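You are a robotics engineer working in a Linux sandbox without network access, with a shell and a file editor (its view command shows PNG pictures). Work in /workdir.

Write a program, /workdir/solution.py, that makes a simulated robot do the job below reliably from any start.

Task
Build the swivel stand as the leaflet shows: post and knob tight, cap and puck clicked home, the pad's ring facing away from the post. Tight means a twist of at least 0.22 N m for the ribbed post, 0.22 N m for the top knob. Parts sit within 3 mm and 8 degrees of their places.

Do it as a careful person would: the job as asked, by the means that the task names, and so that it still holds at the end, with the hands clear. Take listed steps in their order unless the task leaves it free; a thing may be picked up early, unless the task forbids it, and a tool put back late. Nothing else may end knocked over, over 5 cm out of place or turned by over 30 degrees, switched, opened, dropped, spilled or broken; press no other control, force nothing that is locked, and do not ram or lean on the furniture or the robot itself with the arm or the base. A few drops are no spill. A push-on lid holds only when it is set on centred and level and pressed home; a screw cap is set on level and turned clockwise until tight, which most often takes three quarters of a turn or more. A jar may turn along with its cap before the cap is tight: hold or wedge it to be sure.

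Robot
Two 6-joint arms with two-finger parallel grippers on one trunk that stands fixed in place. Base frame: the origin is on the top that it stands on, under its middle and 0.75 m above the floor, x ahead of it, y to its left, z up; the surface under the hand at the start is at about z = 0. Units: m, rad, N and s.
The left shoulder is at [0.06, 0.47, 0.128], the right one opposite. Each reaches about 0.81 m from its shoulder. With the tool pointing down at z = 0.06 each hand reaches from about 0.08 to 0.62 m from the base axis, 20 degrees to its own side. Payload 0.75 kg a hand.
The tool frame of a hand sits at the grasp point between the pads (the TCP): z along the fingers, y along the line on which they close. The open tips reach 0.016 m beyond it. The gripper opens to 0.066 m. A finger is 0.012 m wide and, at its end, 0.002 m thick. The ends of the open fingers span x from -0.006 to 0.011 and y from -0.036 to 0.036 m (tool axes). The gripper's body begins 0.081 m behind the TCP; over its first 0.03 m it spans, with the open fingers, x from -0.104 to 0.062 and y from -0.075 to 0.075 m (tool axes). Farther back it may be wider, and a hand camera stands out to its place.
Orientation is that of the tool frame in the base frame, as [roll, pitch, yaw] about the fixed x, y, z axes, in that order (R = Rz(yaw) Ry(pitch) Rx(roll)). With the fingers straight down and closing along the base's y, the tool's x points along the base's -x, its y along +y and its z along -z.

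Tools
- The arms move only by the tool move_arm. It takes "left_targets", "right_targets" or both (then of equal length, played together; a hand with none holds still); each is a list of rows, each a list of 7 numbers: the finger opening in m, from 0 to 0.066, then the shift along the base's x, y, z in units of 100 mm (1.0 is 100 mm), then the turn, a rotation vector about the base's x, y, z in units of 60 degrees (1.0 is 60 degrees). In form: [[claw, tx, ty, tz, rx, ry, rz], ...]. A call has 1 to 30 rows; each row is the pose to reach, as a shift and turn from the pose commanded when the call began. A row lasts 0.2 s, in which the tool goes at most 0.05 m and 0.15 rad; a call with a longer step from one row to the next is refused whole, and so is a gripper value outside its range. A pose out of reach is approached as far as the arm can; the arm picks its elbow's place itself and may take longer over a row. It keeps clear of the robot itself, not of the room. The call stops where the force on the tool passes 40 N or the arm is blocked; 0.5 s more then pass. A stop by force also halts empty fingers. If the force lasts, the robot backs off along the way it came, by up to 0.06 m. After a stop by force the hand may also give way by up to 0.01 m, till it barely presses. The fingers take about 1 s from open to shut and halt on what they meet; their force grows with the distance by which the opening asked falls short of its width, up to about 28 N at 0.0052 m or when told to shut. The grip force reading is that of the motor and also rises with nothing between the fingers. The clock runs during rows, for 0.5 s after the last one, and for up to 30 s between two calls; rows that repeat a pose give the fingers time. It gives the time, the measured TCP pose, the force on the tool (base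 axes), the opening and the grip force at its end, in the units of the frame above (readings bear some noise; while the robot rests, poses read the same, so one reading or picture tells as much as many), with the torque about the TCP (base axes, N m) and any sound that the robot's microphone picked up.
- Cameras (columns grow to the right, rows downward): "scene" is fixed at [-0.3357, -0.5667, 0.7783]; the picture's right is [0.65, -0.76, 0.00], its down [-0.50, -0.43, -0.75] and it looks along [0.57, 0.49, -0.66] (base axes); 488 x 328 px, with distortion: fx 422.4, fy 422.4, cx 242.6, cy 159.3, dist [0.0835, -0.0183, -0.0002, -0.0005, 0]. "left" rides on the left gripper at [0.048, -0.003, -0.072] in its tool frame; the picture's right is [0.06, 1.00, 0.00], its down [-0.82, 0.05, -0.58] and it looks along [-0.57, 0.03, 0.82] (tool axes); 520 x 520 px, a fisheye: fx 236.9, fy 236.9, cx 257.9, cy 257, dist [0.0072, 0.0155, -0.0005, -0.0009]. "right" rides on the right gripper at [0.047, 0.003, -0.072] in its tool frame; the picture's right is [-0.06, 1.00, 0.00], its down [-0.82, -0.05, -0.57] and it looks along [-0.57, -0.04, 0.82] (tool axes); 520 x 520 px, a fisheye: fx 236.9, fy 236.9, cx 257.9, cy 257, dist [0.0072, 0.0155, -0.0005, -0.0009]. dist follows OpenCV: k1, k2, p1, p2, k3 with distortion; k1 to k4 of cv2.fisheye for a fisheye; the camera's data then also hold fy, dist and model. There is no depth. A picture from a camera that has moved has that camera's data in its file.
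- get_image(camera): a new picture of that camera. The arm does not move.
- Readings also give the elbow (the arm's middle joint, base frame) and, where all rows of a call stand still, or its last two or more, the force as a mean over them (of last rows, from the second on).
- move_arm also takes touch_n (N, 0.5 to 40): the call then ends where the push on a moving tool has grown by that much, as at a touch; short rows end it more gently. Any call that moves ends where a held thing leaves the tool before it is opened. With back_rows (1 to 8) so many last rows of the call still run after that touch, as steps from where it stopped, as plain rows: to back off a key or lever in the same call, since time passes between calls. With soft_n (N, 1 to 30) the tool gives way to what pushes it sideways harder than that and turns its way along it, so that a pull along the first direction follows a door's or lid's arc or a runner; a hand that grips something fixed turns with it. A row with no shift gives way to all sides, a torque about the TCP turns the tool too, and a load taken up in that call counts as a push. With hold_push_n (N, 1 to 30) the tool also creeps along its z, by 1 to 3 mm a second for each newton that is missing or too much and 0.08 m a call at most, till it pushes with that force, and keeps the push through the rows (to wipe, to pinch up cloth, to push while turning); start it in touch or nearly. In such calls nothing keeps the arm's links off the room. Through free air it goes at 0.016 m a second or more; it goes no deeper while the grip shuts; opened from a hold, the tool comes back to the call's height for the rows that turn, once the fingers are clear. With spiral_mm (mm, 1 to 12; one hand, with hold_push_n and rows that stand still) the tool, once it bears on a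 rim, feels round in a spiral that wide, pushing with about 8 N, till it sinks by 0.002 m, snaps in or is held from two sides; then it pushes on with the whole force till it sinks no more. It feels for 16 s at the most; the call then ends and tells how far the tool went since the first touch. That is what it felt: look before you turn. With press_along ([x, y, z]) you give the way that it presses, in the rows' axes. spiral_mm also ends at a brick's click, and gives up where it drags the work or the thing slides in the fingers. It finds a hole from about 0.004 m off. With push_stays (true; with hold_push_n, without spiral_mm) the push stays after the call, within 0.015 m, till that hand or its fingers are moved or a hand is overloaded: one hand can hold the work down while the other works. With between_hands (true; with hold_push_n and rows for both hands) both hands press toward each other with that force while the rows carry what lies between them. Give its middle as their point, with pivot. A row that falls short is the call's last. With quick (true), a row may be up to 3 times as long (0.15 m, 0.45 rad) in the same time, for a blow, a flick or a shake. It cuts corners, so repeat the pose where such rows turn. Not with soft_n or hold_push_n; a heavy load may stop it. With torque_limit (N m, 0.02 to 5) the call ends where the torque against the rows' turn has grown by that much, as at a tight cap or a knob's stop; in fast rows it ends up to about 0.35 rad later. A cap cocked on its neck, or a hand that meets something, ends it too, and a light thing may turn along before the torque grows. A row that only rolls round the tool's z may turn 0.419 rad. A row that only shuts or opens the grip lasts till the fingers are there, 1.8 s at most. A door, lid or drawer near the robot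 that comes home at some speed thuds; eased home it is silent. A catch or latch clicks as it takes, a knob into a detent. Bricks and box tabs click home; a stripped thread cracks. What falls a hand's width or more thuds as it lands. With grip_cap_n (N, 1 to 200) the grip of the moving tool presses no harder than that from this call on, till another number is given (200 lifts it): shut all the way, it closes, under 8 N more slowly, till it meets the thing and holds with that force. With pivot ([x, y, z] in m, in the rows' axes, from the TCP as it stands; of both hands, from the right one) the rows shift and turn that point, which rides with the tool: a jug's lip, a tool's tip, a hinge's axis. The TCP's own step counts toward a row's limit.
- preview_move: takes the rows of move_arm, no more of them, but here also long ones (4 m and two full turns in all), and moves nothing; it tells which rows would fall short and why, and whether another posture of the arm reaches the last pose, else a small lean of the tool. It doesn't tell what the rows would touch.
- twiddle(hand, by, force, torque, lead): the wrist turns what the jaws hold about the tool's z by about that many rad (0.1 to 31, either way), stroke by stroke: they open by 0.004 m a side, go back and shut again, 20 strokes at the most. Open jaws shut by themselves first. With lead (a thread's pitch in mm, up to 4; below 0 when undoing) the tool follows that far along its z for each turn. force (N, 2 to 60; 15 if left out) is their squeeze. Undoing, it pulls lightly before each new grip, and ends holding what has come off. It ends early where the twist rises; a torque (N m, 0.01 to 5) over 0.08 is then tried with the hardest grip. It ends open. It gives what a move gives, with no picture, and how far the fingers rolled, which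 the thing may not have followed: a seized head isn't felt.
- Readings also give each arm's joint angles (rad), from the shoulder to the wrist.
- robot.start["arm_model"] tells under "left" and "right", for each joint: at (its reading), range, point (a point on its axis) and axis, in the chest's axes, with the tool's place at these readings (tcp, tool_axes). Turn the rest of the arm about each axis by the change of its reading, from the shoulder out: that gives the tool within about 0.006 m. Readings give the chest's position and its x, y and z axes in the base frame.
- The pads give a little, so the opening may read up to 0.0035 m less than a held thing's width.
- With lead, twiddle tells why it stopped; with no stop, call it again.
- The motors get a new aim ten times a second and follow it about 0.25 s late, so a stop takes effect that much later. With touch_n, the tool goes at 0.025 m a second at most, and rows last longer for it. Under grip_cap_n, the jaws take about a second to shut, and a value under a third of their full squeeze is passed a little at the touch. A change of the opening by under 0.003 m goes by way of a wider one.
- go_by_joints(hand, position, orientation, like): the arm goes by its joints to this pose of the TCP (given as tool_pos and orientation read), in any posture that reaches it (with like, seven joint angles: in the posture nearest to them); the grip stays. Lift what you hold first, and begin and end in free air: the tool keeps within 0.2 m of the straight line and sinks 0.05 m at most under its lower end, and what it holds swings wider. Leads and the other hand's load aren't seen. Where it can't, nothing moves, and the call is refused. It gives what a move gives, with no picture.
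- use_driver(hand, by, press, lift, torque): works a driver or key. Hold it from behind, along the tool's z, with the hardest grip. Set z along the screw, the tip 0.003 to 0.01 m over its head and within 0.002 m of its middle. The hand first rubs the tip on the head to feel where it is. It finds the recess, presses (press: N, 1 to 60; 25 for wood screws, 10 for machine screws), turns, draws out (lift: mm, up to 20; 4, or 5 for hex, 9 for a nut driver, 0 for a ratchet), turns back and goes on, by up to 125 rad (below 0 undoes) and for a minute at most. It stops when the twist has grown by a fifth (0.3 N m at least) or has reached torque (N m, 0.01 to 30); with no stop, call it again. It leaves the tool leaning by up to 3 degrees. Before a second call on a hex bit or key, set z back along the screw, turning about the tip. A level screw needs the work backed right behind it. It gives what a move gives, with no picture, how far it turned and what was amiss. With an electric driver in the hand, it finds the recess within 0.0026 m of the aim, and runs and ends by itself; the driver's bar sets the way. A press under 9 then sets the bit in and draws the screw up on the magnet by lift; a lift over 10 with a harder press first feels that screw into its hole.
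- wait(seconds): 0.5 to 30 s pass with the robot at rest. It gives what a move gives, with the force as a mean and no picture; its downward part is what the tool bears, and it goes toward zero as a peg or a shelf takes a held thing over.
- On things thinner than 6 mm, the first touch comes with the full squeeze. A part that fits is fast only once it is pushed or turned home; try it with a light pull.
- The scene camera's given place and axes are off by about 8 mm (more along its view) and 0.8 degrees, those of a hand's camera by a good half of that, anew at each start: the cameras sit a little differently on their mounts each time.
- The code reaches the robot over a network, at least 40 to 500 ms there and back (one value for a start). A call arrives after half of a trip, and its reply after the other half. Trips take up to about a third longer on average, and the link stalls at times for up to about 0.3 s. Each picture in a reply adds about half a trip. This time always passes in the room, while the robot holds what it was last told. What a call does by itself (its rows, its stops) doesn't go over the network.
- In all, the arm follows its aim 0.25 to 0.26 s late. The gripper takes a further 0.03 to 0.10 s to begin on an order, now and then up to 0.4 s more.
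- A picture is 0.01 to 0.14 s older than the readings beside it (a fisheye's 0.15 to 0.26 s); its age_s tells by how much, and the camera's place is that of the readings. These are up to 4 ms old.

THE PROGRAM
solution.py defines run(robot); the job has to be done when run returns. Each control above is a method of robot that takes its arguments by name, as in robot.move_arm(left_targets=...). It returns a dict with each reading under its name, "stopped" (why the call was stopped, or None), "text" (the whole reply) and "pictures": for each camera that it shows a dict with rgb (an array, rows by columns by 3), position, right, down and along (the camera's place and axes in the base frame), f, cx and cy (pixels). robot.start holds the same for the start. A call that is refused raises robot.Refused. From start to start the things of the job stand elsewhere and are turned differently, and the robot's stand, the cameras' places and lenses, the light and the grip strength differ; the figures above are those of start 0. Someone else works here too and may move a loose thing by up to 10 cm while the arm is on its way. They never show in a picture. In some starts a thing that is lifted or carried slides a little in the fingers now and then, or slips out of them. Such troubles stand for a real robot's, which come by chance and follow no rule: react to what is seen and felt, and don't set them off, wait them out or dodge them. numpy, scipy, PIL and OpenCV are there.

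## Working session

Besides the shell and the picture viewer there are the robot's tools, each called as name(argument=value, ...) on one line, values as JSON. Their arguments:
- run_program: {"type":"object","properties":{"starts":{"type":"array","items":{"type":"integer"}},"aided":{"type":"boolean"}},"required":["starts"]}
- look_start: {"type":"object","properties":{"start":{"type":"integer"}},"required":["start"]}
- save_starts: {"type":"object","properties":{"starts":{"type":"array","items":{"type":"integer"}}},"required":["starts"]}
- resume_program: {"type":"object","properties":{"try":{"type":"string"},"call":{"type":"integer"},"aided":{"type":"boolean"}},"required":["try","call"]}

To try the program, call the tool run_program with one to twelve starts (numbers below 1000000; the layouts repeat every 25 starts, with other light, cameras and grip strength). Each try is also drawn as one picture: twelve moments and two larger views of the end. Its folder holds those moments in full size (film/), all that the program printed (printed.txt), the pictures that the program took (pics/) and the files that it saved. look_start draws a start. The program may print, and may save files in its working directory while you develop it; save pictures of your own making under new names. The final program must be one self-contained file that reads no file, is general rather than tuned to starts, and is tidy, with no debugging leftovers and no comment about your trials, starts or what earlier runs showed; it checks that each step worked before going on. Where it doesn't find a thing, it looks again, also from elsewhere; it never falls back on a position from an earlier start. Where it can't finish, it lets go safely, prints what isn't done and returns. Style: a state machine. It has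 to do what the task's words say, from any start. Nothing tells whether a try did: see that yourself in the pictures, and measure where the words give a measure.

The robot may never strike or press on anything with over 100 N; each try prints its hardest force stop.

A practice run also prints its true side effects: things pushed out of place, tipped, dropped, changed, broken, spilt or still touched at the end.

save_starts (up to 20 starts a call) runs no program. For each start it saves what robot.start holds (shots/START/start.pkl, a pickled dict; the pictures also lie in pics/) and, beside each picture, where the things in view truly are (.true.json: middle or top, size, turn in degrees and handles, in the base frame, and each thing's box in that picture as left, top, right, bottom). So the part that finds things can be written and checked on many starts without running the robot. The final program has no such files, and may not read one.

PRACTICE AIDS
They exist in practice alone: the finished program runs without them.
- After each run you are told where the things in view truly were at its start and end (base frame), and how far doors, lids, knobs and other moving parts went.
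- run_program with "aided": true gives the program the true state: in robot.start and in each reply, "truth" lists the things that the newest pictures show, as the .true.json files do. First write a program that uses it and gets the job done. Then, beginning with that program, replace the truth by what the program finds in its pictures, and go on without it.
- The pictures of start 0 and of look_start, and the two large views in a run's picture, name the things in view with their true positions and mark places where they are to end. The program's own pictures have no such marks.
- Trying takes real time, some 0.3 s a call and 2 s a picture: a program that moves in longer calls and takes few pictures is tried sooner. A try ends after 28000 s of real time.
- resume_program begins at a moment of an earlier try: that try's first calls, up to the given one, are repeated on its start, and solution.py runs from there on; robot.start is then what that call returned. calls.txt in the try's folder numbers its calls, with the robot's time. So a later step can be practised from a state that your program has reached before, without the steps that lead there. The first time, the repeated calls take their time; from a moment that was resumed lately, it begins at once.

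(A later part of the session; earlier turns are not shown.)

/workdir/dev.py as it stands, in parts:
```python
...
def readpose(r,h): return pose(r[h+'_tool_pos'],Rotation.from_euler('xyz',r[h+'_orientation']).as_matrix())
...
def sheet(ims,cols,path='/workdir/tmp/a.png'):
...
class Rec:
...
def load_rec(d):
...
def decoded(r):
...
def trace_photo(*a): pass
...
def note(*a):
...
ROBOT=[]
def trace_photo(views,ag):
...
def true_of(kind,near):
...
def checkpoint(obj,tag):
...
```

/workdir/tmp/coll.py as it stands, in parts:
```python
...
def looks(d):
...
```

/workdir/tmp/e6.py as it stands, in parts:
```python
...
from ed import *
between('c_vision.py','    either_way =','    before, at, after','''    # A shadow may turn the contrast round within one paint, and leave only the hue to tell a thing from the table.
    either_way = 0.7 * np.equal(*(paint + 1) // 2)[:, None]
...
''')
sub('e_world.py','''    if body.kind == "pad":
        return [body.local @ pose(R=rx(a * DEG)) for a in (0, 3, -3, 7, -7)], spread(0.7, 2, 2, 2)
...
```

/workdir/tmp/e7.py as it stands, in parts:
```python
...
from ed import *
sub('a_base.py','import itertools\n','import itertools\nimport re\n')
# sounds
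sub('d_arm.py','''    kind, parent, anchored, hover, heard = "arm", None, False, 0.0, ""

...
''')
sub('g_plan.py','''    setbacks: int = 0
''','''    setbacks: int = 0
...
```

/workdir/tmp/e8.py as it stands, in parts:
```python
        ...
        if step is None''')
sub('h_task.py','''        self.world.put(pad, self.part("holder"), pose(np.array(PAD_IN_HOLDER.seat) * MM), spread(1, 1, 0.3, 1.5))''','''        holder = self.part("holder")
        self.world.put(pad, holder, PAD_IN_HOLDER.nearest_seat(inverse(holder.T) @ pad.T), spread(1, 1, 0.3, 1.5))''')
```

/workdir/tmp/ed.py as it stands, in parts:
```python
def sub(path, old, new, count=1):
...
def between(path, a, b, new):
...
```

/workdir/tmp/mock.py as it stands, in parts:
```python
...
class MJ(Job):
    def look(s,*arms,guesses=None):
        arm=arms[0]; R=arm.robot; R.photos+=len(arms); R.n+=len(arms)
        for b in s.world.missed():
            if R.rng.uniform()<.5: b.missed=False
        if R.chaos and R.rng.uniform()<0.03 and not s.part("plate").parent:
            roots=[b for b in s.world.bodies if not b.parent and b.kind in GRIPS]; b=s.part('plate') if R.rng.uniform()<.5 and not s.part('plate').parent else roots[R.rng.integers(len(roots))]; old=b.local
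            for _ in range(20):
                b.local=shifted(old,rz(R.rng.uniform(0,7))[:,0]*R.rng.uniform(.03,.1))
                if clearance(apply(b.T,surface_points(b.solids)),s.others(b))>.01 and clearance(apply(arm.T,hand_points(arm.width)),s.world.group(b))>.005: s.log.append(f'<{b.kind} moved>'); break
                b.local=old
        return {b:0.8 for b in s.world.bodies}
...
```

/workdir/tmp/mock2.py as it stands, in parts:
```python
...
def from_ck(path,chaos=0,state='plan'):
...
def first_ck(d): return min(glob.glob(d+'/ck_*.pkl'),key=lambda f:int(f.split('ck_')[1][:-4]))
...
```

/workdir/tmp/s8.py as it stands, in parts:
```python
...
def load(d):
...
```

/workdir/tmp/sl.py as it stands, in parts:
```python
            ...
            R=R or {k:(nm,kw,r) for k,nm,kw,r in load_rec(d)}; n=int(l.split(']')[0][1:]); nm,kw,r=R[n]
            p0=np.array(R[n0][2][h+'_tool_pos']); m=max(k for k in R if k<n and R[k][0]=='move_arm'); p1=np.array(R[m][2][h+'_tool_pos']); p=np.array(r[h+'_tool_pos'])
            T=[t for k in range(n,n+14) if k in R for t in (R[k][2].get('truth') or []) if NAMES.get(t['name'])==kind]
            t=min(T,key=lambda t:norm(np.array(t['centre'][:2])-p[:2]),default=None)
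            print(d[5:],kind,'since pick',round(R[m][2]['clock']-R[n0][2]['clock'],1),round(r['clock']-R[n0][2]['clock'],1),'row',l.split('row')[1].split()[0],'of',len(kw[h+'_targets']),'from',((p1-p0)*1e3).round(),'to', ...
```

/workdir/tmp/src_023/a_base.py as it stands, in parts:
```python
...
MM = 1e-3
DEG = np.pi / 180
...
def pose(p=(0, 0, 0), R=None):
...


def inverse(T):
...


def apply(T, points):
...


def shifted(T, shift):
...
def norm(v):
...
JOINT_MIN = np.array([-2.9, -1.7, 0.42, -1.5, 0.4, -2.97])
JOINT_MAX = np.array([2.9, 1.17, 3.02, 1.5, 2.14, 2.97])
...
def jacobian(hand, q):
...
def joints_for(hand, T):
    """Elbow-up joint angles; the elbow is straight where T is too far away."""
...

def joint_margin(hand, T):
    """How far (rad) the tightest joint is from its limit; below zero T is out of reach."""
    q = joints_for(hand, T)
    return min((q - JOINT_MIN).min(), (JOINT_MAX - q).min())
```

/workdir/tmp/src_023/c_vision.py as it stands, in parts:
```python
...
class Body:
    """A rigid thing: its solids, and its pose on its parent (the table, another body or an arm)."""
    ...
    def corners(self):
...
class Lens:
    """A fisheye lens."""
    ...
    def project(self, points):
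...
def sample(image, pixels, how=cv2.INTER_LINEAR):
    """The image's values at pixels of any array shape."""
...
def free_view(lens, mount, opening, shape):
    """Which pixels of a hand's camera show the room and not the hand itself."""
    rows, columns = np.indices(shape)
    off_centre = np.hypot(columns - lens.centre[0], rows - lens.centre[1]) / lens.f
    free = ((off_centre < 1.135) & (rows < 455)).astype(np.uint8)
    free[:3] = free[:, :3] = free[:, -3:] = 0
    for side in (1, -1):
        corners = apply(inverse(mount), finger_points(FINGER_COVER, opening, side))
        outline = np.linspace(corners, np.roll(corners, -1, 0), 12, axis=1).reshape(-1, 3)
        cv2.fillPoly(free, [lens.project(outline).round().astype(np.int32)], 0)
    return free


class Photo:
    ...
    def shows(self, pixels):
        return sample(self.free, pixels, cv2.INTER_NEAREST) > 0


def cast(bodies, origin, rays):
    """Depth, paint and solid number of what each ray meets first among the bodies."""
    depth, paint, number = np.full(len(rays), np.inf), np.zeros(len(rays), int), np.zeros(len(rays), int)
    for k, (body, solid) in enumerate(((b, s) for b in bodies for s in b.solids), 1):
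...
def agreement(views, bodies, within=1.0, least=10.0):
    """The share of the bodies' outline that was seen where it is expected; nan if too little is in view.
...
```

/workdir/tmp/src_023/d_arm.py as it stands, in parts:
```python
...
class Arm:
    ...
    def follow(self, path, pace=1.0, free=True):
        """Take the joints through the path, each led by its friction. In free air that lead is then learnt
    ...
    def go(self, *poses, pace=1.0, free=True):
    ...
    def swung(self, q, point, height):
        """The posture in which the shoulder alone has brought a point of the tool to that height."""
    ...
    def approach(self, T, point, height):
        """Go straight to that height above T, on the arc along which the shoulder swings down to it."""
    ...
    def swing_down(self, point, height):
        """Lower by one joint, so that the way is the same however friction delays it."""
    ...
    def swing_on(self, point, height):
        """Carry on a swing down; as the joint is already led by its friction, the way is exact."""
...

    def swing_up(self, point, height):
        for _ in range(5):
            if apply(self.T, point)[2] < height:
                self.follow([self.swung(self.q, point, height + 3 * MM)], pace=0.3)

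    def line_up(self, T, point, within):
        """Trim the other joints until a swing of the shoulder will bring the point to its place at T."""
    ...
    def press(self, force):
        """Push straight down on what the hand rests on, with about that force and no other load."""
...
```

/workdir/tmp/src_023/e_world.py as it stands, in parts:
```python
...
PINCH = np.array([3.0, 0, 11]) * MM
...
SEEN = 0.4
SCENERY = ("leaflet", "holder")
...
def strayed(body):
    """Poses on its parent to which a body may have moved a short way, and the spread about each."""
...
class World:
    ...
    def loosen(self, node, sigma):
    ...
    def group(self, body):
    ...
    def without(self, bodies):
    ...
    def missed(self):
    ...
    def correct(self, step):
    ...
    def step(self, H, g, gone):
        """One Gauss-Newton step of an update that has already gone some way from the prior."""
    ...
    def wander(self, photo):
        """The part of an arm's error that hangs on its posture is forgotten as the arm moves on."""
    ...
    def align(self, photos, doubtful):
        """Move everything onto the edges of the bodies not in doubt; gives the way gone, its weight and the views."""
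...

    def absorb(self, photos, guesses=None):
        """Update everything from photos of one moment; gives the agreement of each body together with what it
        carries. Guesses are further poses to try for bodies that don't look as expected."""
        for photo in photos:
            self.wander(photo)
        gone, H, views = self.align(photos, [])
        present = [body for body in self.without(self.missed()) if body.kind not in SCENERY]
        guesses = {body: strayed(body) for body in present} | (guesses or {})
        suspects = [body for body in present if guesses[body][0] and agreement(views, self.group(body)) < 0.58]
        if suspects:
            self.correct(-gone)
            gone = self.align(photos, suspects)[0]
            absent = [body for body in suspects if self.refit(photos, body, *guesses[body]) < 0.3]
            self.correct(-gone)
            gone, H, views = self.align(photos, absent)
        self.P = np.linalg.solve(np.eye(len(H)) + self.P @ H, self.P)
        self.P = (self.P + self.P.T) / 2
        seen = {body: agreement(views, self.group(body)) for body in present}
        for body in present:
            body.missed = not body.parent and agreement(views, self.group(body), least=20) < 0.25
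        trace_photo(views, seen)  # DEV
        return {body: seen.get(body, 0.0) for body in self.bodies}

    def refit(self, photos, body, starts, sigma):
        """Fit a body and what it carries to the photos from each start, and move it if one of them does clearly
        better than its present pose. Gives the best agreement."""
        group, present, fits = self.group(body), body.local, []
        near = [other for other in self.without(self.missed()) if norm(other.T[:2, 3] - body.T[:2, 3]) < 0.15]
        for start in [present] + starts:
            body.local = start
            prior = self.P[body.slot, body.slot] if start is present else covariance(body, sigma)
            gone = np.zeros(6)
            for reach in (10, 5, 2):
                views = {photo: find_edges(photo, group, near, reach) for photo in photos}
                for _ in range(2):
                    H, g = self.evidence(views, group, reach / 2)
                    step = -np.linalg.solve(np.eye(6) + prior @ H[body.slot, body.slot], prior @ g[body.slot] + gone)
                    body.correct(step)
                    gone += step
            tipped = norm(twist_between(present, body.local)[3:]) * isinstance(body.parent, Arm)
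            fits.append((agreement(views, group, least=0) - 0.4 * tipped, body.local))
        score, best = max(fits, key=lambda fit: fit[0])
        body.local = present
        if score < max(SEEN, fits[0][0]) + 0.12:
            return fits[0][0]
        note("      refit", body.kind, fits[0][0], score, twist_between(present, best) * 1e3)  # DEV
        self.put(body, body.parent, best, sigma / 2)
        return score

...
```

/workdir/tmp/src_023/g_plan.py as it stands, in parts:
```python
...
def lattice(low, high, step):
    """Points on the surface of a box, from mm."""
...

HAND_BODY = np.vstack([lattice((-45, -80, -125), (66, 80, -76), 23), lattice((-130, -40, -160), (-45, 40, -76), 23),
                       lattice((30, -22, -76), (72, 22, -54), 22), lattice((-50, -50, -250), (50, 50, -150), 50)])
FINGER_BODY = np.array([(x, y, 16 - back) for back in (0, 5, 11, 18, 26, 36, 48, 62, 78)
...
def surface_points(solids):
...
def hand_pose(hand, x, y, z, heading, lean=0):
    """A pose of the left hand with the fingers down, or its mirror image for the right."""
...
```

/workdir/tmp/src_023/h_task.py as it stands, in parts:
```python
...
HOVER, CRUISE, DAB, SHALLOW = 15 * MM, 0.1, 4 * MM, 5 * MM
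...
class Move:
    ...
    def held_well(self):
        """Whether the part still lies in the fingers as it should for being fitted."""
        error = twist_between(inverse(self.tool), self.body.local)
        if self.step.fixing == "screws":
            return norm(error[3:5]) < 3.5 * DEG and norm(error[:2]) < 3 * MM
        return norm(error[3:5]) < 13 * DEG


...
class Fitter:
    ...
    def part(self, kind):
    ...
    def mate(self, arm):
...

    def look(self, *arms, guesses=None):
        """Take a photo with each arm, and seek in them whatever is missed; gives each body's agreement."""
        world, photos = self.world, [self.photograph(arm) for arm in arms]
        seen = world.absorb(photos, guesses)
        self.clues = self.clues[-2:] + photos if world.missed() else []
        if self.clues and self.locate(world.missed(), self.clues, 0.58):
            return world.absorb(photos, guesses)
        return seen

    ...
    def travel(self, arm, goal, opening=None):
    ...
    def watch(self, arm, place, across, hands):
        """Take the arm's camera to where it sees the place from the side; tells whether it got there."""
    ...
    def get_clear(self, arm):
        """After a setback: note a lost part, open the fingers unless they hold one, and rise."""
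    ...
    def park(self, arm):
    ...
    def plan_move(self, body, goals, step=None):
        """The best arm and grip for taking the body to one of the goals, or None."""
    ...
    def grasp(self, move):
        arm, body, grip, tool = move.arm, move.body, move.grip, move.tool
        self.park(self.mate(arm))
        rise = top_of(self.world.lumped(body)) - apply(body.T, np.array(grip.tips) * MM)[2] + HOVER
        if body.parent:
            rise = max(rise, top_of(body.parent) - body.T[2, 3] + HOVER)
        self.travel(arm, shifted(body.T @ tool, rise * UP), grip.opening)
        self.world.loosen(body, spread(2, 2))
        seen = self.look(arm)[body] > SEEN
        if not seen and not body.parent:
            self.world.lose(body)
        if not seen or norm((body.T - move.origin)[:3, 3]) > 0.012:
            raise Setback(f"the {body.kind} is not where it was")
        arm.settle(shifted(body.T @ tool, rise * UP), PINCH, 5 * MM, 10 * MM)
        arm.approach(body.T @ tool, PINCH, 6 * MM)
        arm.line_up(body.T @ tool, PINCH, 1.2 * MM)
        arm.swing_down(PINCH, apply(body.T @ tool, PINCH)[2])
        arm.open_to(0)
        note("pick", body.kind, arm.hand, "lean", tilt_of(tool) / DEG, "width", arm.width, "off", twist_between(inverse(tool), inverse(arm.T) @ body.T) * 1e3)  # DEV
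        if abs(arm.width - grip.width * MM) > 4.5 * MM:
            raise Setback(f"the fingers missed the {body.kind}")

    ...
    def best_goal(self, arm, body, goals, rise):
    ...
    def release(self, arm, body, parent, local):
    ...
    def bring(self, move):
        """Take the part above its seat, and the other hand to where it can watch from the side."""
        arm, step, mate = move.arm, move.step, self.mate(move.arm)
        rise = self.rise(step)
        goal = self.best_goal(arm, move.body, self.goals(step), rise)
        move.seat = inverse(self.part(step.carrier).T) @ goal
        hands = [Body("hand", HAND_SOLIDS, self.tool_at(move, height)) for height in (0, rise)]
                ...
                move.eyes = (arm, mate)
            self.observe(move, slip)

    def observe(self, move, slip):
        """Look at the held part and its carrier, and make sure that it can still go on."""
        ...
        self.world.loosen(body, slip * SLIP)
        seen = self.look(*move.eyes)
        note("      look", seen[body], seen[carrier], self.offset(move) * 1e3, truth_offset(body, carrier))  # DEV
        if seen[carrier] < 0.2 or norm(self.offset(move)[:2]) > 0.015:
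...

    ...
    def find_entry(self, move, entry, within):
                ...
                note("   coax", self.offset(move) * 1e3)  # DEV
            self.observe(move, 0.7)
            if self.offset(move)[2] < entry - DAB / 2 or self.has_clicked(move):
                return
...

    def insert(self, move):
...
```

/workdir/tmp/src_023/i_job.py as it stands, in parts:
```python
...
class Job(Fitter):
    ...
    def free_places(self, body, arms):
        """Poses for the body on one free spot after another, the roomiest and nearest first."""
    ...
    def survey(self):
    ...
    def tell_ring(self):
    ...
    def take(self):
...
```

View /workdir/tmp/a.png

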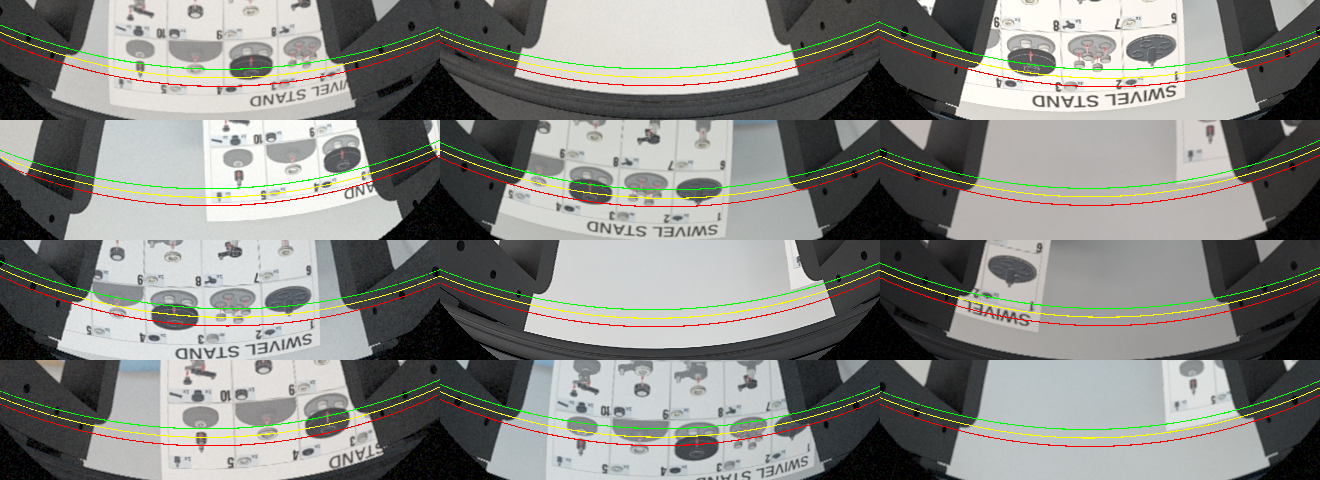

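```bash
cd /workdir; export OPENBLAS_NUM_THREADS=1; cat > tmp/e10.py <<'E'
import sys; sys.path.insert(0,'/workdir/tmp')
from ed import *
# mask, plain view, doubted refits
sub('c_vision.py','(rows < 455)','(rows < 445 - 0.0011 * (columns - lens.centre[0]) ** 2)')
sub('c_vision.py','''        return sample(self.free, pixels, cv2.INTER_NEAREST) > 0
''','''        return sample(self.free, pixels, cv2.INTER_NEAREST) > 0

    def shows_plainly(self, bodies):
        points = np.vstack([apply(inverse(self.camera) @ body.T, body.corners) for body in bodies])
        return (self.shows(self.lens.project(points)) & (norm(points) < 0.45)).mean() > 0.6
''')
between('e_world.py','    def absorb(self','    def refit(','''    def absorb(self, photos, guesses=None, doubted=None):
        """Update everything from photos of one moment; gives the agreement of each body together with what it
        carries. Guesses are further poses to try for bodies that are doubted or don't look as expected."""
        for photo in photos:
            self.wander(photo)
        gone, H, views = self.align(photos, [])
        present = [body for body in self.without(self.missed()) if body.kind not in SCENERY]
        plain = [body for body in present if isinstance(body.parent, Arm)
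                 or any(photo.shows_plainly(self.group(body)) for photo in photos)]
        guesses = {body: strayed(body) for body in plain} | (guesses or {})
        suspects = [body for body in present if body in guesses and guesses[body][0]
                    and (body is doubted or agreement(views, self.group(body)) < 0.58)]
        if suspects:
            self.correct(-gone)
            gone = self.align(photos, suspects)[0]
            absent = [body for body in suspects if self.refit(photos, body, *guesses[body]) < 0.3]
            self.correct(-gone)
            gone, H, views = self.align(photos, absent)
        self.P = np.linalg.solve(np.eye(len(H)) + self.P @ H, self.P)
        self.P = (self.P + self.P.T) / 2
        seen = {body: agreement(views, self.group(body)) for body in present}
        for body in plain:
            body.missed = not body.parent and agreement(views, self.group(body), least=20) < 0.25
        trace_photo(views, seen)  # DEV
        return {body: seen.get(body, 0.0) for body in self.bodies}

''')
sub('e_world.py','if score < max(SEEN, fits[0][0]) + 0.12:','if 1 - score > 0.8 * (1 - max(SEEN, fits[0][0])):')
sub('h_task.py','''    def look(self, *arms, guesses=None):''','''    def look(self, *arms, **hints):''')
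sub('h_task.py','world.absorb(photos, guesses)','world.absorb(photos, **hints)',2)
sub('h_task.py','''    def observe(self, move, slip):''','''    def observe(self, move, slip, doubted=None):''')
sub('h_task.py','''        seen = self.look(*move.eyes)
        note("      look"''','''        seen = self.look(*move.eyes, doubted=doubted)
        note("      look"''')
sub('h_task.py','''            self.observe(move, 0.7)
''','''            self.observe(move, 0.7, doubted=body if attempt else None)
''')
sub('h_task.py','''            self.observe(move, slip)
''','''            self.observe(move, slip, doubted=move.body)
''')
# exact height at a pick
sub('d_arm.py','''    def swing_up(self''','''    def swing_to(self, point, height):
        self.swing_down(point, height + 4 * MM)
        for _ in range(3):
            if apply(self.T, point)[2] > height + 0.8 * MM:
                self.swing_on(point, max(height, apply(self.T, point)[2] - 4 * MM))

    def swing_up(self''')
sub('h_task.py','''        arm.approach(body.T @ tool, PINCH, 6 * MM)
        arm.line_up(body.T @ tool, PINCH, 1.2 * MM)
        arm.swing_down(PINCH, apply(body.T @ tool, PINCH)[2])
''','''        arm.approach(body.T @ tool, PINCH, 8 * MM)
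        arm.line_up(body.T @ tool, PINCH, 1.2 * MM)
        arm.swing_to(PINCH, apply(body.T @ tool, PINCH)[2])
''')
sub('h_task.py','''        return norm(error[3:5]) < 13 * DEG''','''        fingers_too_low = self.step.entries[0] * MM < SHALLOW and error[2] < -2.5 * MM
        return norm(error[3:5]) < 13 * DEG and not fingers_too_low''')
sub('g_plan.py','''HAND_BODY = np.vstack([lattice((-45, -80, -125), (66, 80, -76), 23), lattice((-130, -40, -160), (-45, 40, -76), 23),
                       lattice((30, -22, -76), (72, 22, -54), 22), lattice((-50, -50, -250), (50, 50, -150), 50)])''',
'''HAND_BODY = np.vstack([lattice((-45, -80, -125), (66, 80, -76), 23), lattice((30, -22, -76), (72, 22, -54), 22),
                       lattice((-107, -40, -100), (-45, 40, -78), 23), lattice((-130, -40, -160), (-45, 40, -108), 28),
                       lattice((-50, -50, -250), (50, 50, -150), 50)])''')
between('a_base.py','\n\ndef joint_margin',None,'')
E
python tmp/e10.py; cat >> dev.py <<'E'
def joint_margin(hand,T):
    q=joints_for(hand,T); return min((q-JOINT_MIN).min(),(JOINT_MAX-q).min())
E
sed -i 's/def look(s,\*arms,guesses=None)/def look(s,*arms,**k)/' tmp/mock.py
python - <<'E'
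import re,glob,numpy as np
Z=[];P=[]
for f in glob.glob('/workdir/runs/023_*/notes.txt'):
    for l in open(f,errors='ignore'):
        if ' pick ' in l: Z.append([float(x) for x in l.split('off [')[1].strip(']\n').split()][:3])
        if ' peck ' in l:
            a,b=[[float(x) for x in m.split()] for m in re.findall(r'\[([-\d. e+]+)\]',l)[1:3]]; e=float(l.split('entry')[1].split()[0])
            if e>5 and b[2]<e-2: P.append((a[2]-e-1.5,b[2]-e+4))
Z=np.array(Z);P=np.array(P); print('pick',Z.mean(0),Z.std(0),np.percentile(Z[:,2],[0,2,10,50,90,98,100])); print('peck',P.mean(0),P.std(0),np.percentile(P,[0,2,10,50,90,98,100],axis=0).T)
E
```

```text
pick [ 0.10642857 -0.0009375  -0.18174107] [0.94431037 0.71459874 1.10189249] [-4.14   -2.5394 -1.537  -0.15    1.056   2.1332  3.31  ]
peck [ 0.4884127 -0.1926455] [1.77746762 1.24252405] [[-5.94   -3.2516 -1.608   0.46    2.664   3.9936  4.76  ]
 [-3.68   -3.22   -1.946  -0.18    1.45    1.8924  1.99  ]]
```

```bash
cd /workdir; export OPENBLAS_NUM_THREADS=1; cat > tmp/q.py <<'E'
import sys; sys.path.insert(0,'/workdir')
from dev import *
for spec in sys.argv[1:]:
    d,h,a,b=spec.split(':'); prev=None; print(spec)
    for k,nm,kw,r in load_rec('runs/'+d.replace('/','_start')):
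        if int(a)<=k<=int(b) and nm=='move_arm' and h+'_targets' in kw:
            T=readpose(r,h); q=joints_for(h,T); w=np.array(kw[h+'_targets'])
            dq=np.linalg.solve(jacobian(h,q),np.r_[w[-1,1:4]/10,w[-1,4:]*60*DEG])
            print(k,len(w),(T[:3,3]*1e3).round(1),'cmd',(dq*1e3).round(1),'dq',None if prev is None else ((q-prev)*1e3).round(1),r[h+'_force'],r[h+'_grip_width']); prev=q
E
python tmp/q.py 023/101:left:109:117 023/121:right:97:105 023/123:right:925:934 023/104:right:960:969
```

```text
023/101:left:109:117
110 23 [156.8  11.7  50.6] cmd [  308.8   -71.6   157.9   -50.5   -92.4 -1534.3] dq None [0.7, -1.8, -0.3] 0.0465
112 7 [157.1   7.1  29.2] cmd [  2.   35.3  11.5  -0.5 -56.2  -5.3] dq [  1.4  37.8  12.1   0.2 -59.   -8. ] [-0.2, 0.6, -0.2] 0.0465
113 4 [157.1   6.8  29.1] cmd [-0.   0.   0.   1.2  5.6  0.1] dq [ 0.1 -0.2  0.7  0.1 -2.5  0.1] [1.0, -1.5, 1.0] 0.0465
114 4 [156.8   8.   28.8] cmd [-0.   0.   0.   0.1  2.6  0.7] dq [ 0.6  2.2 -2.6 -1.4  9.4  1.3] [-0.3, 2.2, -0.3] 0.0465
115 6 [156.5   8.5  23.2] cmd [ 0.  24.4 -1.2 -0.   0.3  0. ] dq [ 0.1 12.1 -0.5  0.8 -2.6 -0.2] [-0.3, 2.4, 2.7] 0.0465
116 2 [156.1  10.3  20.6] cmd [-0.  0.  0.  0.  0. -0.] dq [-0.3  4.5  2.   0.8  3.5  0.5] [-0.8, 2.5, 1.5] 0.0267
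117 7 [156.5   9.2  40.9] cmd [  0.2 -38.7 -32.3   0.3  68.2   0.1] dq [ -0.2 -19.3 -40.   -0.5  68.3  -0.7] [0.8, -1.9, -1.2] 0.0267
023/121:right:97:105
98 17 [389.5 -11.4  35.2] cmd [ -363.4  2077.3 -3733.8   145.4  2094.4  1013. ] dq None [4.7, 6.8, 0.7] 0.0468
100 6 [393.  -10.1  29.1] cmd [ -2.8  -0.8  31.4   4.  -50.3  -5.7] dq [ -4.5  -2.6  25.7   2.6 -45.9  -7.9] [1.4, 2.8, -0.6] 0.0468
101 4 [390.7 -11.3  28.7] cmd [-0.   0.   0.1  5.1  6.1 -0.2] dq [-0.1 -0.7  2.6  6.   8.8 -1. ] [-2.5, -2.7, -0.2] 0.0468
102 4 [391.2 -10.5  28.8] cmd [ 0.  -0.  -0.  -0.  -4.8 -1.3] dq [ 0.7  1.5 -3.1 -1.7 -1.6  1. ] [-1.6, -2.1, -1.4] 0.0468
103 6 [390.8 -10.8  20.9] cmd [-0.  32.1 -4.2 -0.   1.8  0.1] dq [ -0.6  10.    7.7   2.6 -12.4   0.5] [-0.8, -0.5, 1.8] 0.0468
104 2 [390.1 -11.8  17.2] cmd [ 0. -0.  0.  0.  0. -0.] dq [ 0.4  9.5 -5.7 -1.3  8.2 -1.1] [-1.2, 0.1, 2.4] 0.0268
105 8 [390.6 -11.1  39.1] cmd [ -0.  -29.1 -48.7  -0.3  64.8  -0.5] dq [  0.1 -12.5 -50.   -0.4  63.5   0.9] [6.3, 8.3, -0.9] 0.0268
023/123:right:925:934
925 4 [123.5  -9.1 272.1] cmd [-0.   0.  -0.1 -1.2 -2.7  0. ] dq None [0.0, 2.3, 0.8] 0.0069
926 4 [122.2  -7.8 270.7] cmd [ 0.   0.   0.   2.8 -0.  -0.1] dq [-0.2  0.4  4.2  8.1 -7.5  0.4] [1.1, 8.1, 2.4] 0.0069
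929 4 [122.2  -9.7 270.8] cmd [-0.  -0.   0.  -0.2  0.7  1.4] dq [-0.5 -2.2  3.2 -0.2  6.1 -0.5] [-0.4, -3.4, -4.9] 0.0069
930 4 [122.5  -7.4 270.9] cmd [-0.   0.  -0.1  0.1 -2.5  0.5] dq [  0.5   0.8  -1.5  -1.3 -10.3   0.2] [-0.1, 8.8, 5.1] 0.0069
931 4 [122.2  -8.8 270.6] cmd [-0.  -0.   0.2  0.   4.1  1. ] dq [-0.1 -0.6  2.   0.8  5.6  0.1] [-0.6, 2.2, -0.5] 0.0069
932 5 [122.3  -8.5 270.5] cmd [-0.  19.  -1.7  0.   0.7 -0. ] dq [-0.1  0.4 -0.3 -0.1 -1.1 -0.1] [-0.3, -2.2, 0.4] 0.0069
933 5 [122.9  -5.8 260.1] cmd [-0.  23.2 -2.3  0.   1.  -0. ] dq [-0.4 22.9 -1.  -0.3  2.5  1.6] [-1.6, -3.0, -1.6] 0.0069
023/104:right:960:969
961 6 [167.6 -48.5 174.2] cmd [ -0.5  18.  -30.8  -1.9  33.2   4.2] dq None [0.9, -3.1, -1.2] 0.031
962 4 [166.2 -47.2 174.4] cmd [ 0.   0.  -0.2  4.6 -7.7 -3.1] dq [ 0.3  0.3 -1.3  7.6 -3.1 -2.9] [-1.0, -4.1, -4.0] 0.031
963 4 [167.2 -45.5 174.6] cmd [ 0.  -0.  -0.  -1.3 -0.5 -0.1] dq [ 0.5 -0.2 -0.7 -4.  -8.8  0.7] [0.0, 1.6, -0.9] 0.031
964 4 [167.2 -45.7 174.6] cmd [ 0.   0.   0.  -0.3  3.  -0. ] dq [-0.1 -0.7  1.  -0.  -0.3 -0.1] [0.9, 4.5, 0.8] 0.031
965 4 [166.1 -48.1 175. ] cmd [ 0.   0.   0.   0.5  1.4 -0.4] dq [-0.9 -0.3 -0.5  4.4 13.5 -1.1] [-1.6, -4.5, -2.9] 0.031
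966 4 [167.3 -46.5 174.8] cmd [ 0.  -0.  -0.1  0.2 -2.8 -0.9] dq [-0.4  0.6 -0.4 -3.1 -8.6 -4.2] [1.1, 3.4, -0.7] 0.031
967 5 [167.6 -45.3 171.1] cmd [-0.  24.4 -1.2  0.   0.4 -0. ] dq [ 1.1  7.4  1.4 -2.3 -6.1  1.2] [1.4, -0.7, 0.3] 0.031
968 4 [166.6 -45.8 163.5] cmd [-0.  15.6 -0.7  0.   0.1 -0. ] dq [ 0.6 17.5  0.   2.9  7.1 -1.4] [-2.1, -6.3, 0.5] 0.031
```

```bash
cd /workdir; export OPENBLAS_NUM_THREADS=1; cat > tmp/e11.py <<'E'
import sys; sys.path.insert(0,'/workdir/tmp')
from ed import *
between('d_arm.py','    def swing_to(','    def swing_up(','''    def swing_to(self, point, height):
        for _ in range(3):
            if abs(apply(self.T, point)[2] - height) > 1.2 * MM:
                self.follow([self.swung(self.q, point, height)], pace=0.15)

''')
E
python tmp/e11.py; cat > solution.py <<'E'
import sys; sys.path.insert(0,'/workdir')
import dev
from dev import *
def tipped(body,T,spin):
    R=T[:3,:3]@ry(80*DEG)@rz(spin*DEG); p=surface_points(body.solids)@R.T
    return pose(T[:3,3]*[1,1,0]-np.r_[(p.max(0)+p.min(0))[:2]/2,p[:,2].min()],R)
def experiment(J,kinds):
    for kind,spin in kinds:
        try:
            body=J.part(kind); m=None
            for places in itertools.islice(J.free_places(body,J.arms),8):
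                m=J.plan_move(body,[tipped(body,T,spin) for T in places])
                if m: break
            if not m: note('EXP no move',kind); continue
            J.move=m; J.take()
            a=m.arm; J.park(J.mate(a)); goal=J.best_goal(a,body,m.goals,HOVER)
            J.travel(a,shifted(goal@inverse(body.local),0.02*UP)); J.world.loosen(body,2*SLIP); J.look(a)
            a.go(shifted(goal@inverse(body.local),-2.5*MM*UP),pace=0.25,free=False); a.press(0)
            J.release(a,body,None,body.T); body.missed=True; J.locate=lambda *a: False
            J.look(a); note('EXP',kind,spin,true_of(kind,body.T[:3,3])); J.park(a)
            for a in J.arms:
                if J.watch(a,body.T[:3,3],3*body.T[:3,1 if not spin else 0],[Body("hand",HAND_SOLIDS,J.mate(a).T)]):
                    J.look(a); note('EXP side',kind); J.park(a)
        except Setback as e:
            note('SETBACK',e)
            for a in J.arms: J.get_clear(a)
KINDS=[('cap',0),('puck',0),('knob',0),('socket',90),('cradle',0),('post',0),('trim',0),('slug',0)]
def run(robot):
    robot=Rec(robot); ROBOT[:]=[robot]; J=Job(robot); J.survey(); J.tell_ring()(); experiment(J,KINDS)
    for arm in J.arms:
        for view in VIEWS:
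            J.travel(arm,hand_pose(arm.hand,*view),OPEN); J.look(arm)
        J.park(arm)
    del J.locate; checkpoint(J,'end')
E
cat > tmp/m3.py <<'E'
import sys; sys.path.insert(0,'/workdir/tmp')
from mock2 import *
import solution
MJ.exp=lambda s: solution.experiment(s,solution.KINDS)
solution.note=lambda *a: print(*a[:2],end='; ')
for p in sys.argv[1:]: from_ck(first_ck(p),0,'exp')
E
python tmp/m3.py runs/023_start10[0-4]
```

```text
EXP no move cap; EXP puck; EXP side puck; EXP side puck; EXP knob; EXP side knob; EXP side knob; EXP socket; EXP side socket; EXP side socket; EXP cradle; EXP side cradle; EXP side cradle; EXP post; EXP side post; EXP side post; EXP trim; EXP side trim; EXP side trim; EXP slug; EXP side slug; EXP side slug; Traceback (most recent call last):
  File "/workdir/tmp/m3.py", line 6, in <module>
    for p in sys.argv[1:]: from_ck(first_ck(p),0,'exp')
                           ~~~~~~~^^^^^^^^^^^^^^^^^^^^^
  File "/workdir/tmp/mock2.py", line 14, in from_ck
    print(st,f'cpu {time.time()-t:.0f} sim {R.clock:.0f}',J.site[:2],' '.join(J.log),flush=True); return J
                                                          ~~~~~~^^^^
TypeError: 'NoneType' object is not subscriptable
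```

```bash
cd /workdir; export OPENBLAS_NUM_THREADS=1; sed -i 's/^def experiment(J,kinds):/def experiment(J,kinds):\n    J.site=np.array([.21,-.01,0])/' solution.py; sed -i "s/print(\*a\[:2\],end='; ')/'side' in a[0] or print(*a[:2],end='; ')/" tmp/m3.py; python tmp/m3.py runs/023_start10[0-4]
```

```text
EXP no move cap; EXP puck; EXP knob; EXP socket; EXP cradle; EXP post; EXP trim; EXP slug; 100 cpu 25 sim 374 [ 0.21 -0.01] puck>:l30 knob>:r30 socket>:r40 cradle>:r30 post>:l30 trim>:r30 slug>:l30 UNDONE slug 1
EXP cap; EXP puck; EXP knob; EXP socket; EXP no move cradle; EXP post; EXP no move trim; EXP slug; 101 cpu 29 sim 316 [ 0.21 -0.01] cap>:r40 puck>:l30 knob>:r40 socket>:r30 post>:l30 slug>:l30 UNDONE slug 1
EXP cap; EXP puck; EXP knob; EXP no move socket; EXP no move cradle; EXP post; EXP trim; EXP slug; 102 cpu 20 sim 314 [ 0.21 -0.01] cap>:r30 puck>:r40 (blind) knob>:r30 post>:l40 trim>:r40 slug>:l30 UNDONE slug 1
EXP no move cap; EXP puck; EXP knob; EXP socket; EXP cradle; EXP post; EXP no move trim; EXP slug; 103 cpu 22 sim 298 [ 0.21 -0.01] puck>:r30 knob>:r30 socket>:r30 cradle>:r40 (blind) post>:l40 slug>:l40 UNDONE slug 1
EXP no move cap; EXP puck; EXP knob; EXP socket; EXP cradle; EXP post; EXP trim; EXP slug; 104 cpu 24 sim 357 [ 0.21 -0.01] puck>:r40 knob>:r30 socket>:r30 cradle>:r40 post>:l40 trim>:l30 slug>:l40 UNDONE slug 1
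```

run_program(starts=[101,102,104], aided=true)

```text
start 101: the program ran to its end; ended at 580 s after 238 calls; force stops 0; side effects: none; picture: runs/024_start101/film.png
truly, at the start (base frame, m): round base plate middle [0.392, 0.036, 0.03], turned 174.0 degrees; steel slug middle [0.208, 0.173, 0.007], turned -177.0 degrees; steel slug middle [0.262, 0.221, 0.007], turned -149.0 degrees; steel slug middle [0.262, 0.115, 0.007], turned 103.0 degrees; steel slug middle [0.151, 0.007, 0.007], turned 18.0 degrees; base cover middle [0.309, 0.423, 0.017], turned 131.0 degrees; silver trim ring middle [0.275, 0.286, 0.004], turned 152.0 degrees; white glide ring middle [0.083, -0.117, 0.004], turned 90.0 degrees; white glide ring middle [0.449, -0.227, 0.004], turned -179.0 degrees; two armed collar middle [0.315, -0.166, 0.017], turned 130.0 degrees; pinned link middle [0.208, -0.395, 0.014], turned -108.0 degrees; pad socket middle [0.41, -0.084, 0.018], turned -64.0 degrees; ring marked pad middle [0.405, -0.343, 0.069], turned -90.0 degrees; watch cradle middle [0.52, -0.334, 0.013], turned 179.0 degrees; ribbed post middle [0.117, 0.181, 0.043], turned 135.0 degrees; top knob middle [0.33, -0.276, 0.01], turned -149.0 degrees
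truly, at the end (base frame, m): round base plate middle [0.392, 0.036, 0.03], turned 174.0 degrees; steel slug middle [0.208, 0.173, 0.007], turned -177.0 degrees; steel slug middle [0.311, 0.157, 0.014], turned 119.0 degrees; steel slug middle [0.262, 0.115, 0.007], turned 103.0 degrees; steel slug middle [0.151, 0.007, 0.007], turned 18.0 degrees; base cover middle [0.309, 0.423, 0.017], turned 131.0 degrees; silver trim ring middle [0.332, 0.28, 0.004], turned 71.0 degrees; white glide ring middle [0.083, -0.117, 0.004], turned 90.0 degrees; white glide ring middle [0.449, -0.227, 0.004], turned -179.0 degrees; two armed collar middle [0.315, -0.166, 0.017], turned 130.0 degrees; pinned link middle [0.208, -0.395, 0.014], turned -108.0 degrees; pad socket middle [0.407, -0.156, 0.01], turned 16.0 degrees; ring marked pad middle [0.405, -0.343, 0.069], turned -90.0 degrees; watch cradle middle [0.52, -0.334, 0.013], turned 179.0 degrees; ribbed post middle [0.159, 0.235, 0.02], turned -16.0 degrees; top knob middle [0.251, -0.257, 0.019], turned -10.0 degrees

start 102: the program ran to its end; ended at 493 s after 207 calls; force stops 0; side effects: none; picture: runs/024_start102/film.png
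truly, at the start (base frame, m): round base plate middle [0.35, -0.02, 0.03], turned 176.0 degrees; steel slug middle [0.414, 0.213, 0.007], turned 89.0 degrees; steel slug middle [0.453, 0.261, 0.007], turned 67.0 degrees; steel slug middle [0.126, 0.004, 0.007], turned -96.0 degrees; steel slug middle [0.228, 0.113, 0.007], turned -94.0 degrees; base cover middle [0.209, 0.365, 0.017], turned 97.0 degrees; silver trim ring middle [0.165, -0.092, 0.004], turned -109.0 degrees; white glide ring middle [0.329, -0.26, 0.004], turned -33.0 degrees; white glide ring middle [0.237, -0.13, 0.004], turned 16.0 degrees; two armed collar middle [0.535, -0.32, 0.017], turned -44.0 degrees; pinned link middle [0.451, -0.53, 0.014], turned -125.0 degrees; pad socket middle [0.434, -0.166, 0.018], turned 120.0 degrees; ring marked pad middle [0.405, -0.393, 0.069], turned -90.0 degrees; watch cradle middle [0.141, -0.361, 0.013], turned 30.0 degrees; ribbed post middle [0.365, 0.129, 0.043], turned -168.0 degrees; top knob middle [0.119, -0.283, 0.01], turned -90.0 degrees
truly, at the end (base frame, m): round base plate middle [0.35, -0.02, 0.03], turned 176.0 degrees; steel slug middle [0.412, 0.386, 0.014], turned 135.0 degrees; steel slug middle [0.453, 0.261, 0.007], turned 67.0 degrees; steel slug middle [0.126, 0.004, 0.007], turned -96.0 degrees; steel slug middle [0.228, 0.113, 0.007], turned -94.0 degrees; base cover middle [0.209, 0.365, 0.017], turned 97.0 degrees; silver trim ring middle [0.261, -0.223, 0.004], turned 45.0 degrees; white glide ring middle [0.329, -0.26, 0.004], turned -33.0 degrees; white glide ring middle [0.237, -0.13, 0.004], turned 16.0 degrees; two armed collar middle [0.535, -0.32, 0.017], turned -44.0 degrees; pinned link middle [0.451, -0.53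, 0.014], turned -125.0 degrees; pad socket middle [0.434, -0.166, 0.018], turned 120.0 degrees; ring marked pad middle [0.405, -0.393, 0.069], turned -90.0 degrees; watch cradle middle [0.141, -0.361, 0.013], turned 30.0 degrees; ribbed post middle [0.314, 0.164, 0.02], turned -137.0 degrees; top knob middle [0.12, -0.218, 0.019], turned -106.0 degrees

start 104: the program ran to its end; ended at 539 s after 223 calls; force stops 0; side effects: none; picture: runs/024_start104/film.png
truly, at the start (base frame, m): round base plate middle [0.308, 0.009, 0.03], turned -91.0 degrees; steel slug middle [0.365, 0.389, 0.007], turned 8.0 degrees; steel slug middle [0.145, 0.102, 0.007], turned 26.0 degrees; steel slug middle [0.202, 0.021, 0.007], turned 128.0 degrees; steel slug middle [0.436, 0.138, 0.007], turned 116.0 degrees; base cover middle [0.133, 0.313, 0.017], turned -105.0 degrees; silver trim ring middle [0.316, 0.125, 0.004], turned 117.0 degrees; white glide ring middle [0.111, -0.282, 0.004], turned -32.0 degrees; white glide ring middle [0.122, -0.04, 0.004], turned 86.0 degrees; two armed collar middle [0.478, -0.23, 0.017], turned -89.0 degrees; pinned link middle [0.325, -0.262, 0.014], turned 24.0 degrees; pad socket middle [0.413, -0.121, 0.018], turned -173.0 degrees; watch cradle middle [0.243, -0.383, 0.013], turned -29.0 degrees; ribbed post middle [0.427, 0.362, 0.043], turned 66.0 degrees; top knob middle [0.262, -0.141, 0.01], turned 38.0 degrees; red pin cap middle [0.521, -0.347, 0.006], turned 124.0 degrees
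truly, at the end (base frame, m): round base plate middle [0.308, 0.009, 0.03], turned -91.0 degrees; steel slug middle [0.307, 0.391, 0.014], turned 75.0 degrees; steel slug middle [0.145, 0.102, 0.007], turned 26.0 degrees; steel slug middle [0.202, 0.021, 0.007], turned 128.0 degrees; steel slug middle [0.436, 0.138, 0.007], turned 116.0 degrees; base cover middle [0.133, 0.313, 0.017], turned -105.0 degrees; silver trim ring middle [0.326, 0.196, 0.02], turned 120.0 degrees; white glide ring middle [0.111, -0.282, 0.004], turned -32.0 degrees; white glide ring middle [0.122, -0.04, 0.004], turned 86.0 degrees; two armed collar middle [0.478, -0.23, 0.017], turned -89.0 degrees; pinned link middle [0.325, -0.262, 0.014], turned 24.0 degrees; pad socket middle [0.388, -0.18, 0.01], turned 30.0 degrees; ring marked pad middle [0.405, -0.393, 0.069], turned -90.0 degrees; watch cradle middle [0.305, -0.184, 0.015], turned 75.0 degrees; ribbed post middle [0.497, 0.43, 0.02], turned -17.0 degrees; top knob middle [0.205, -0.213, 0.019], turned 93.0 degrees
```

```bash
cd /workdir; export OPENBLAS_NUM_THREADS=1; grep -a -E "EXP [a-z]+ [0-9]|SETB|in hand" runs/024_*/notes.txt | sed 's/  */ /g' | cut -c14-100; cat > tmp/x2.py <<'E'
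import sys; sys.path.insert(0,'/workdir')
from dev import *
import collections
rows=collections.defaultdict(list)
for d in sorted(glob.glob('runs/024_*')):
    R={k:r for k,name,kw,r in load_rec(d) if name=='get_image'}; L={}; f=open(d+'/looks.pkl','rb')
    while True:
        try: x=pickle.load(f); L[x[0]]=x
        except Exception: break
    J=pickle.load(open(glob.glob(d+'/ck_*.pkl')[0],'rb'))
    for l in open(d+'/notes.txt'):
        if 'EXP' in l and 'no move' not in l:
            n=int(l.split(']')[0][1:]); kind=l.split()[3 if 'side' in l else 2]; b=J.part(kind); p=list(decoded(R[n])['pictures'].values())[0]
            c=apply(inverse(L[n][1])@b.T,b.corners.mean(0)); u=Lens(p).project(c); s=65/(237*(0.055 if kind=='post' else 0.032)/norm(c))
            rows[kind].append(cv2.warpAffine((255*(p['rgb'][...,::-1]/255.)**.65).astype(np.uint8),np.array([[-s,0,65+s*u[0]],[0,-s,65+s*u[1]]]),(130,130),flags=cv2.INTER_CUBIC))
sheet(sum((r+[np.zeros((130,130,3),np.uint8)]*(9-len(r)) for r in rows.values()),[]),9)
E
python tmp/x2.py
```

```text
t101/notes.txt:[49] in hand 0.896 [ -0.85 -0.07 0.32 3.05 -24.5 -4.18]
t101/notes.txt:[56] EXP cap 0 (None, None, None, None)
t101/notes.txt:[72] in hand 1.0 [ 0.56 0.02 -0.68 1.96 -2.09 2.04]
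t101/notes.txt:[79] EXP puck 0 (None, None, None, None)
t101/notes.txt:[95] in hand 0.857 [ 1.57 -0.21 2.03 7.72 0.82 -11.28]
t101/notes.txt:[102] EXP knob 0 ([0.251, -0.257, 0.019], [-0.006, 0.043], -10.0, 86)
t101/notes.txt:[118] in hand 1.0 [-0.91 -0.01 0.09 -0.59 1.64 2.06]
t101/notes.txt:[126] EXP socket 90 ([0.407, -0.156, 0.01], [0.0, 0.02], 16.0, 90)
t101/notes.txt:[143] in hand 0.834 [ 0.82 -0.01 0.2 -0.78 16.05 -0.63]
t101/notes.txt:[151] EXP post 0 ([0.159, 0.235, 0.02], [-0.008, 0.047], -16.0, 90)
t101/notes.txt:[166] in hand 0.736 [-0.19 0.08 -0.5 -3.05 -1.32 -3.23]
t101/notes.txt:[174] EXP trim 0 ([0.332, 0.28, 0.004], [0.0, 0.008], 71.0, 0)
t101/notes.txt:[189] in hand 1.0 [-0.67 0.02 0.24 0.96 -2.92 1.01]
t101/notes.txt:[197] EXP slug 0 ([0.311, 0.157, 0.014], [-0.005, 0.033], 119.0, 90)
t102/notes.txt:[46] in hand 0.909 [-1.63 -0.04 -0.91 0. 0.69 0.08]
t102/notes.txt:[53] EXP cap 0 (None, None, None, None)
t102/notes.txt:[68] in hand 0.969 [ -0.44 -0.01 1.78 -0.83 -19.91 1.51]
t102/notes.txt:[75] EXP puck 0 (None, None, None, None)
t102/notes.txt:[87] in hand 1.0 [-1.07 -0.03 0.41 2.5 1.85 2.51]
t102/notes.txt:[94] EXP knob 0 ([0.12, -0.218, 0.019], [-0.001, 0.038], -106.0, 86)
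t102/notes.txt:[111] in hand 0.899 [ 0.47 0.31 0.38 -5.78 17.5 8.98]
t102/notes.txt:[118] EXP post 0 ([0.314, 0.164, 0.02], [-0.007, 0.046], -137.0, 90)
t102/notes.txt:[135] in hand 0.687 [ 1.91 0.03 0.9 10.13 20.26 10.03]
t102/notes.txt:[143] EXP trim 0 ([0.261, -0.223, 0.004], [0.0, 0.008], 45.0, 0)
t102/notes.txt:[159] in hand 0.949 [-1.29 0.21 1.08 0.07 -0.82 -0.11]
t102/notes.txt:[166] EXP slug 0 ([0.412, 0.386, 0.014], [-0.002, 0.03], 135.0, 90)
t104/notes.txt:[45] in hand 0.841 [-0.14 -0.06 0.04 0.02 17.46 -0.15]
t104/notes.txt:[52] EXP puck 0 (None, None, None, None)
t104/notes.txt:[68] in hand 0.987 [-0.92 -0.05 0.71 1.03 3.47 1.06]
t104/notes.txt:[75] EXP knob 0 ([0.205, -0.213, 0.019], [-0.006, 0.043], 93.0, 86)
t104/notes.txt:[93] in hand 0.973 [ 0.25 0.04 -1.67 -3.15 -2.45 1.82]
t104/notes.txt:[100] EXP socket 90 ([0.388, -0.18, 0.01], [0.0, 0.02], 30.0, 90)
t104/notes.txt:[114] in hand 0.897 [-0.48 -0.03 2.08 0.96 0.48 -1.37]
t104/notes.txt:[121] EXP cradle 0 ([0.305, -0.184, 0.015], [-0.012, 0.041], 75.0, 65)
t104/notes.txt:[136] in hand 0.985 [-0.27 -0.18 0.36 4.96 6.28 -7.49]
t104/notes.txt:[143] EXP post 0 ([0.497, 0.43, 0.02], [-0.008, 0.047], -17.0, 90)
t104/notes.txt:[154] in hand 0.688 [ 1.15 -0.05 0.46 2.05 7.11 2.04]
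t104/notes.txt:[161] EXP trim 0 ([0.326, 0.196, 0.02], [-0.008, 0.049], 120.0, 90)
t104/notes.txt:[175] in hand 0.986 [-0.86 -0.06 -0.17 1.31 21.72 -1.94]
t104/notes.txt:[182] EXP slug 0 ([0.307, 0.391, 0.014], [0.0, 0.029], 75.0, 90)
```

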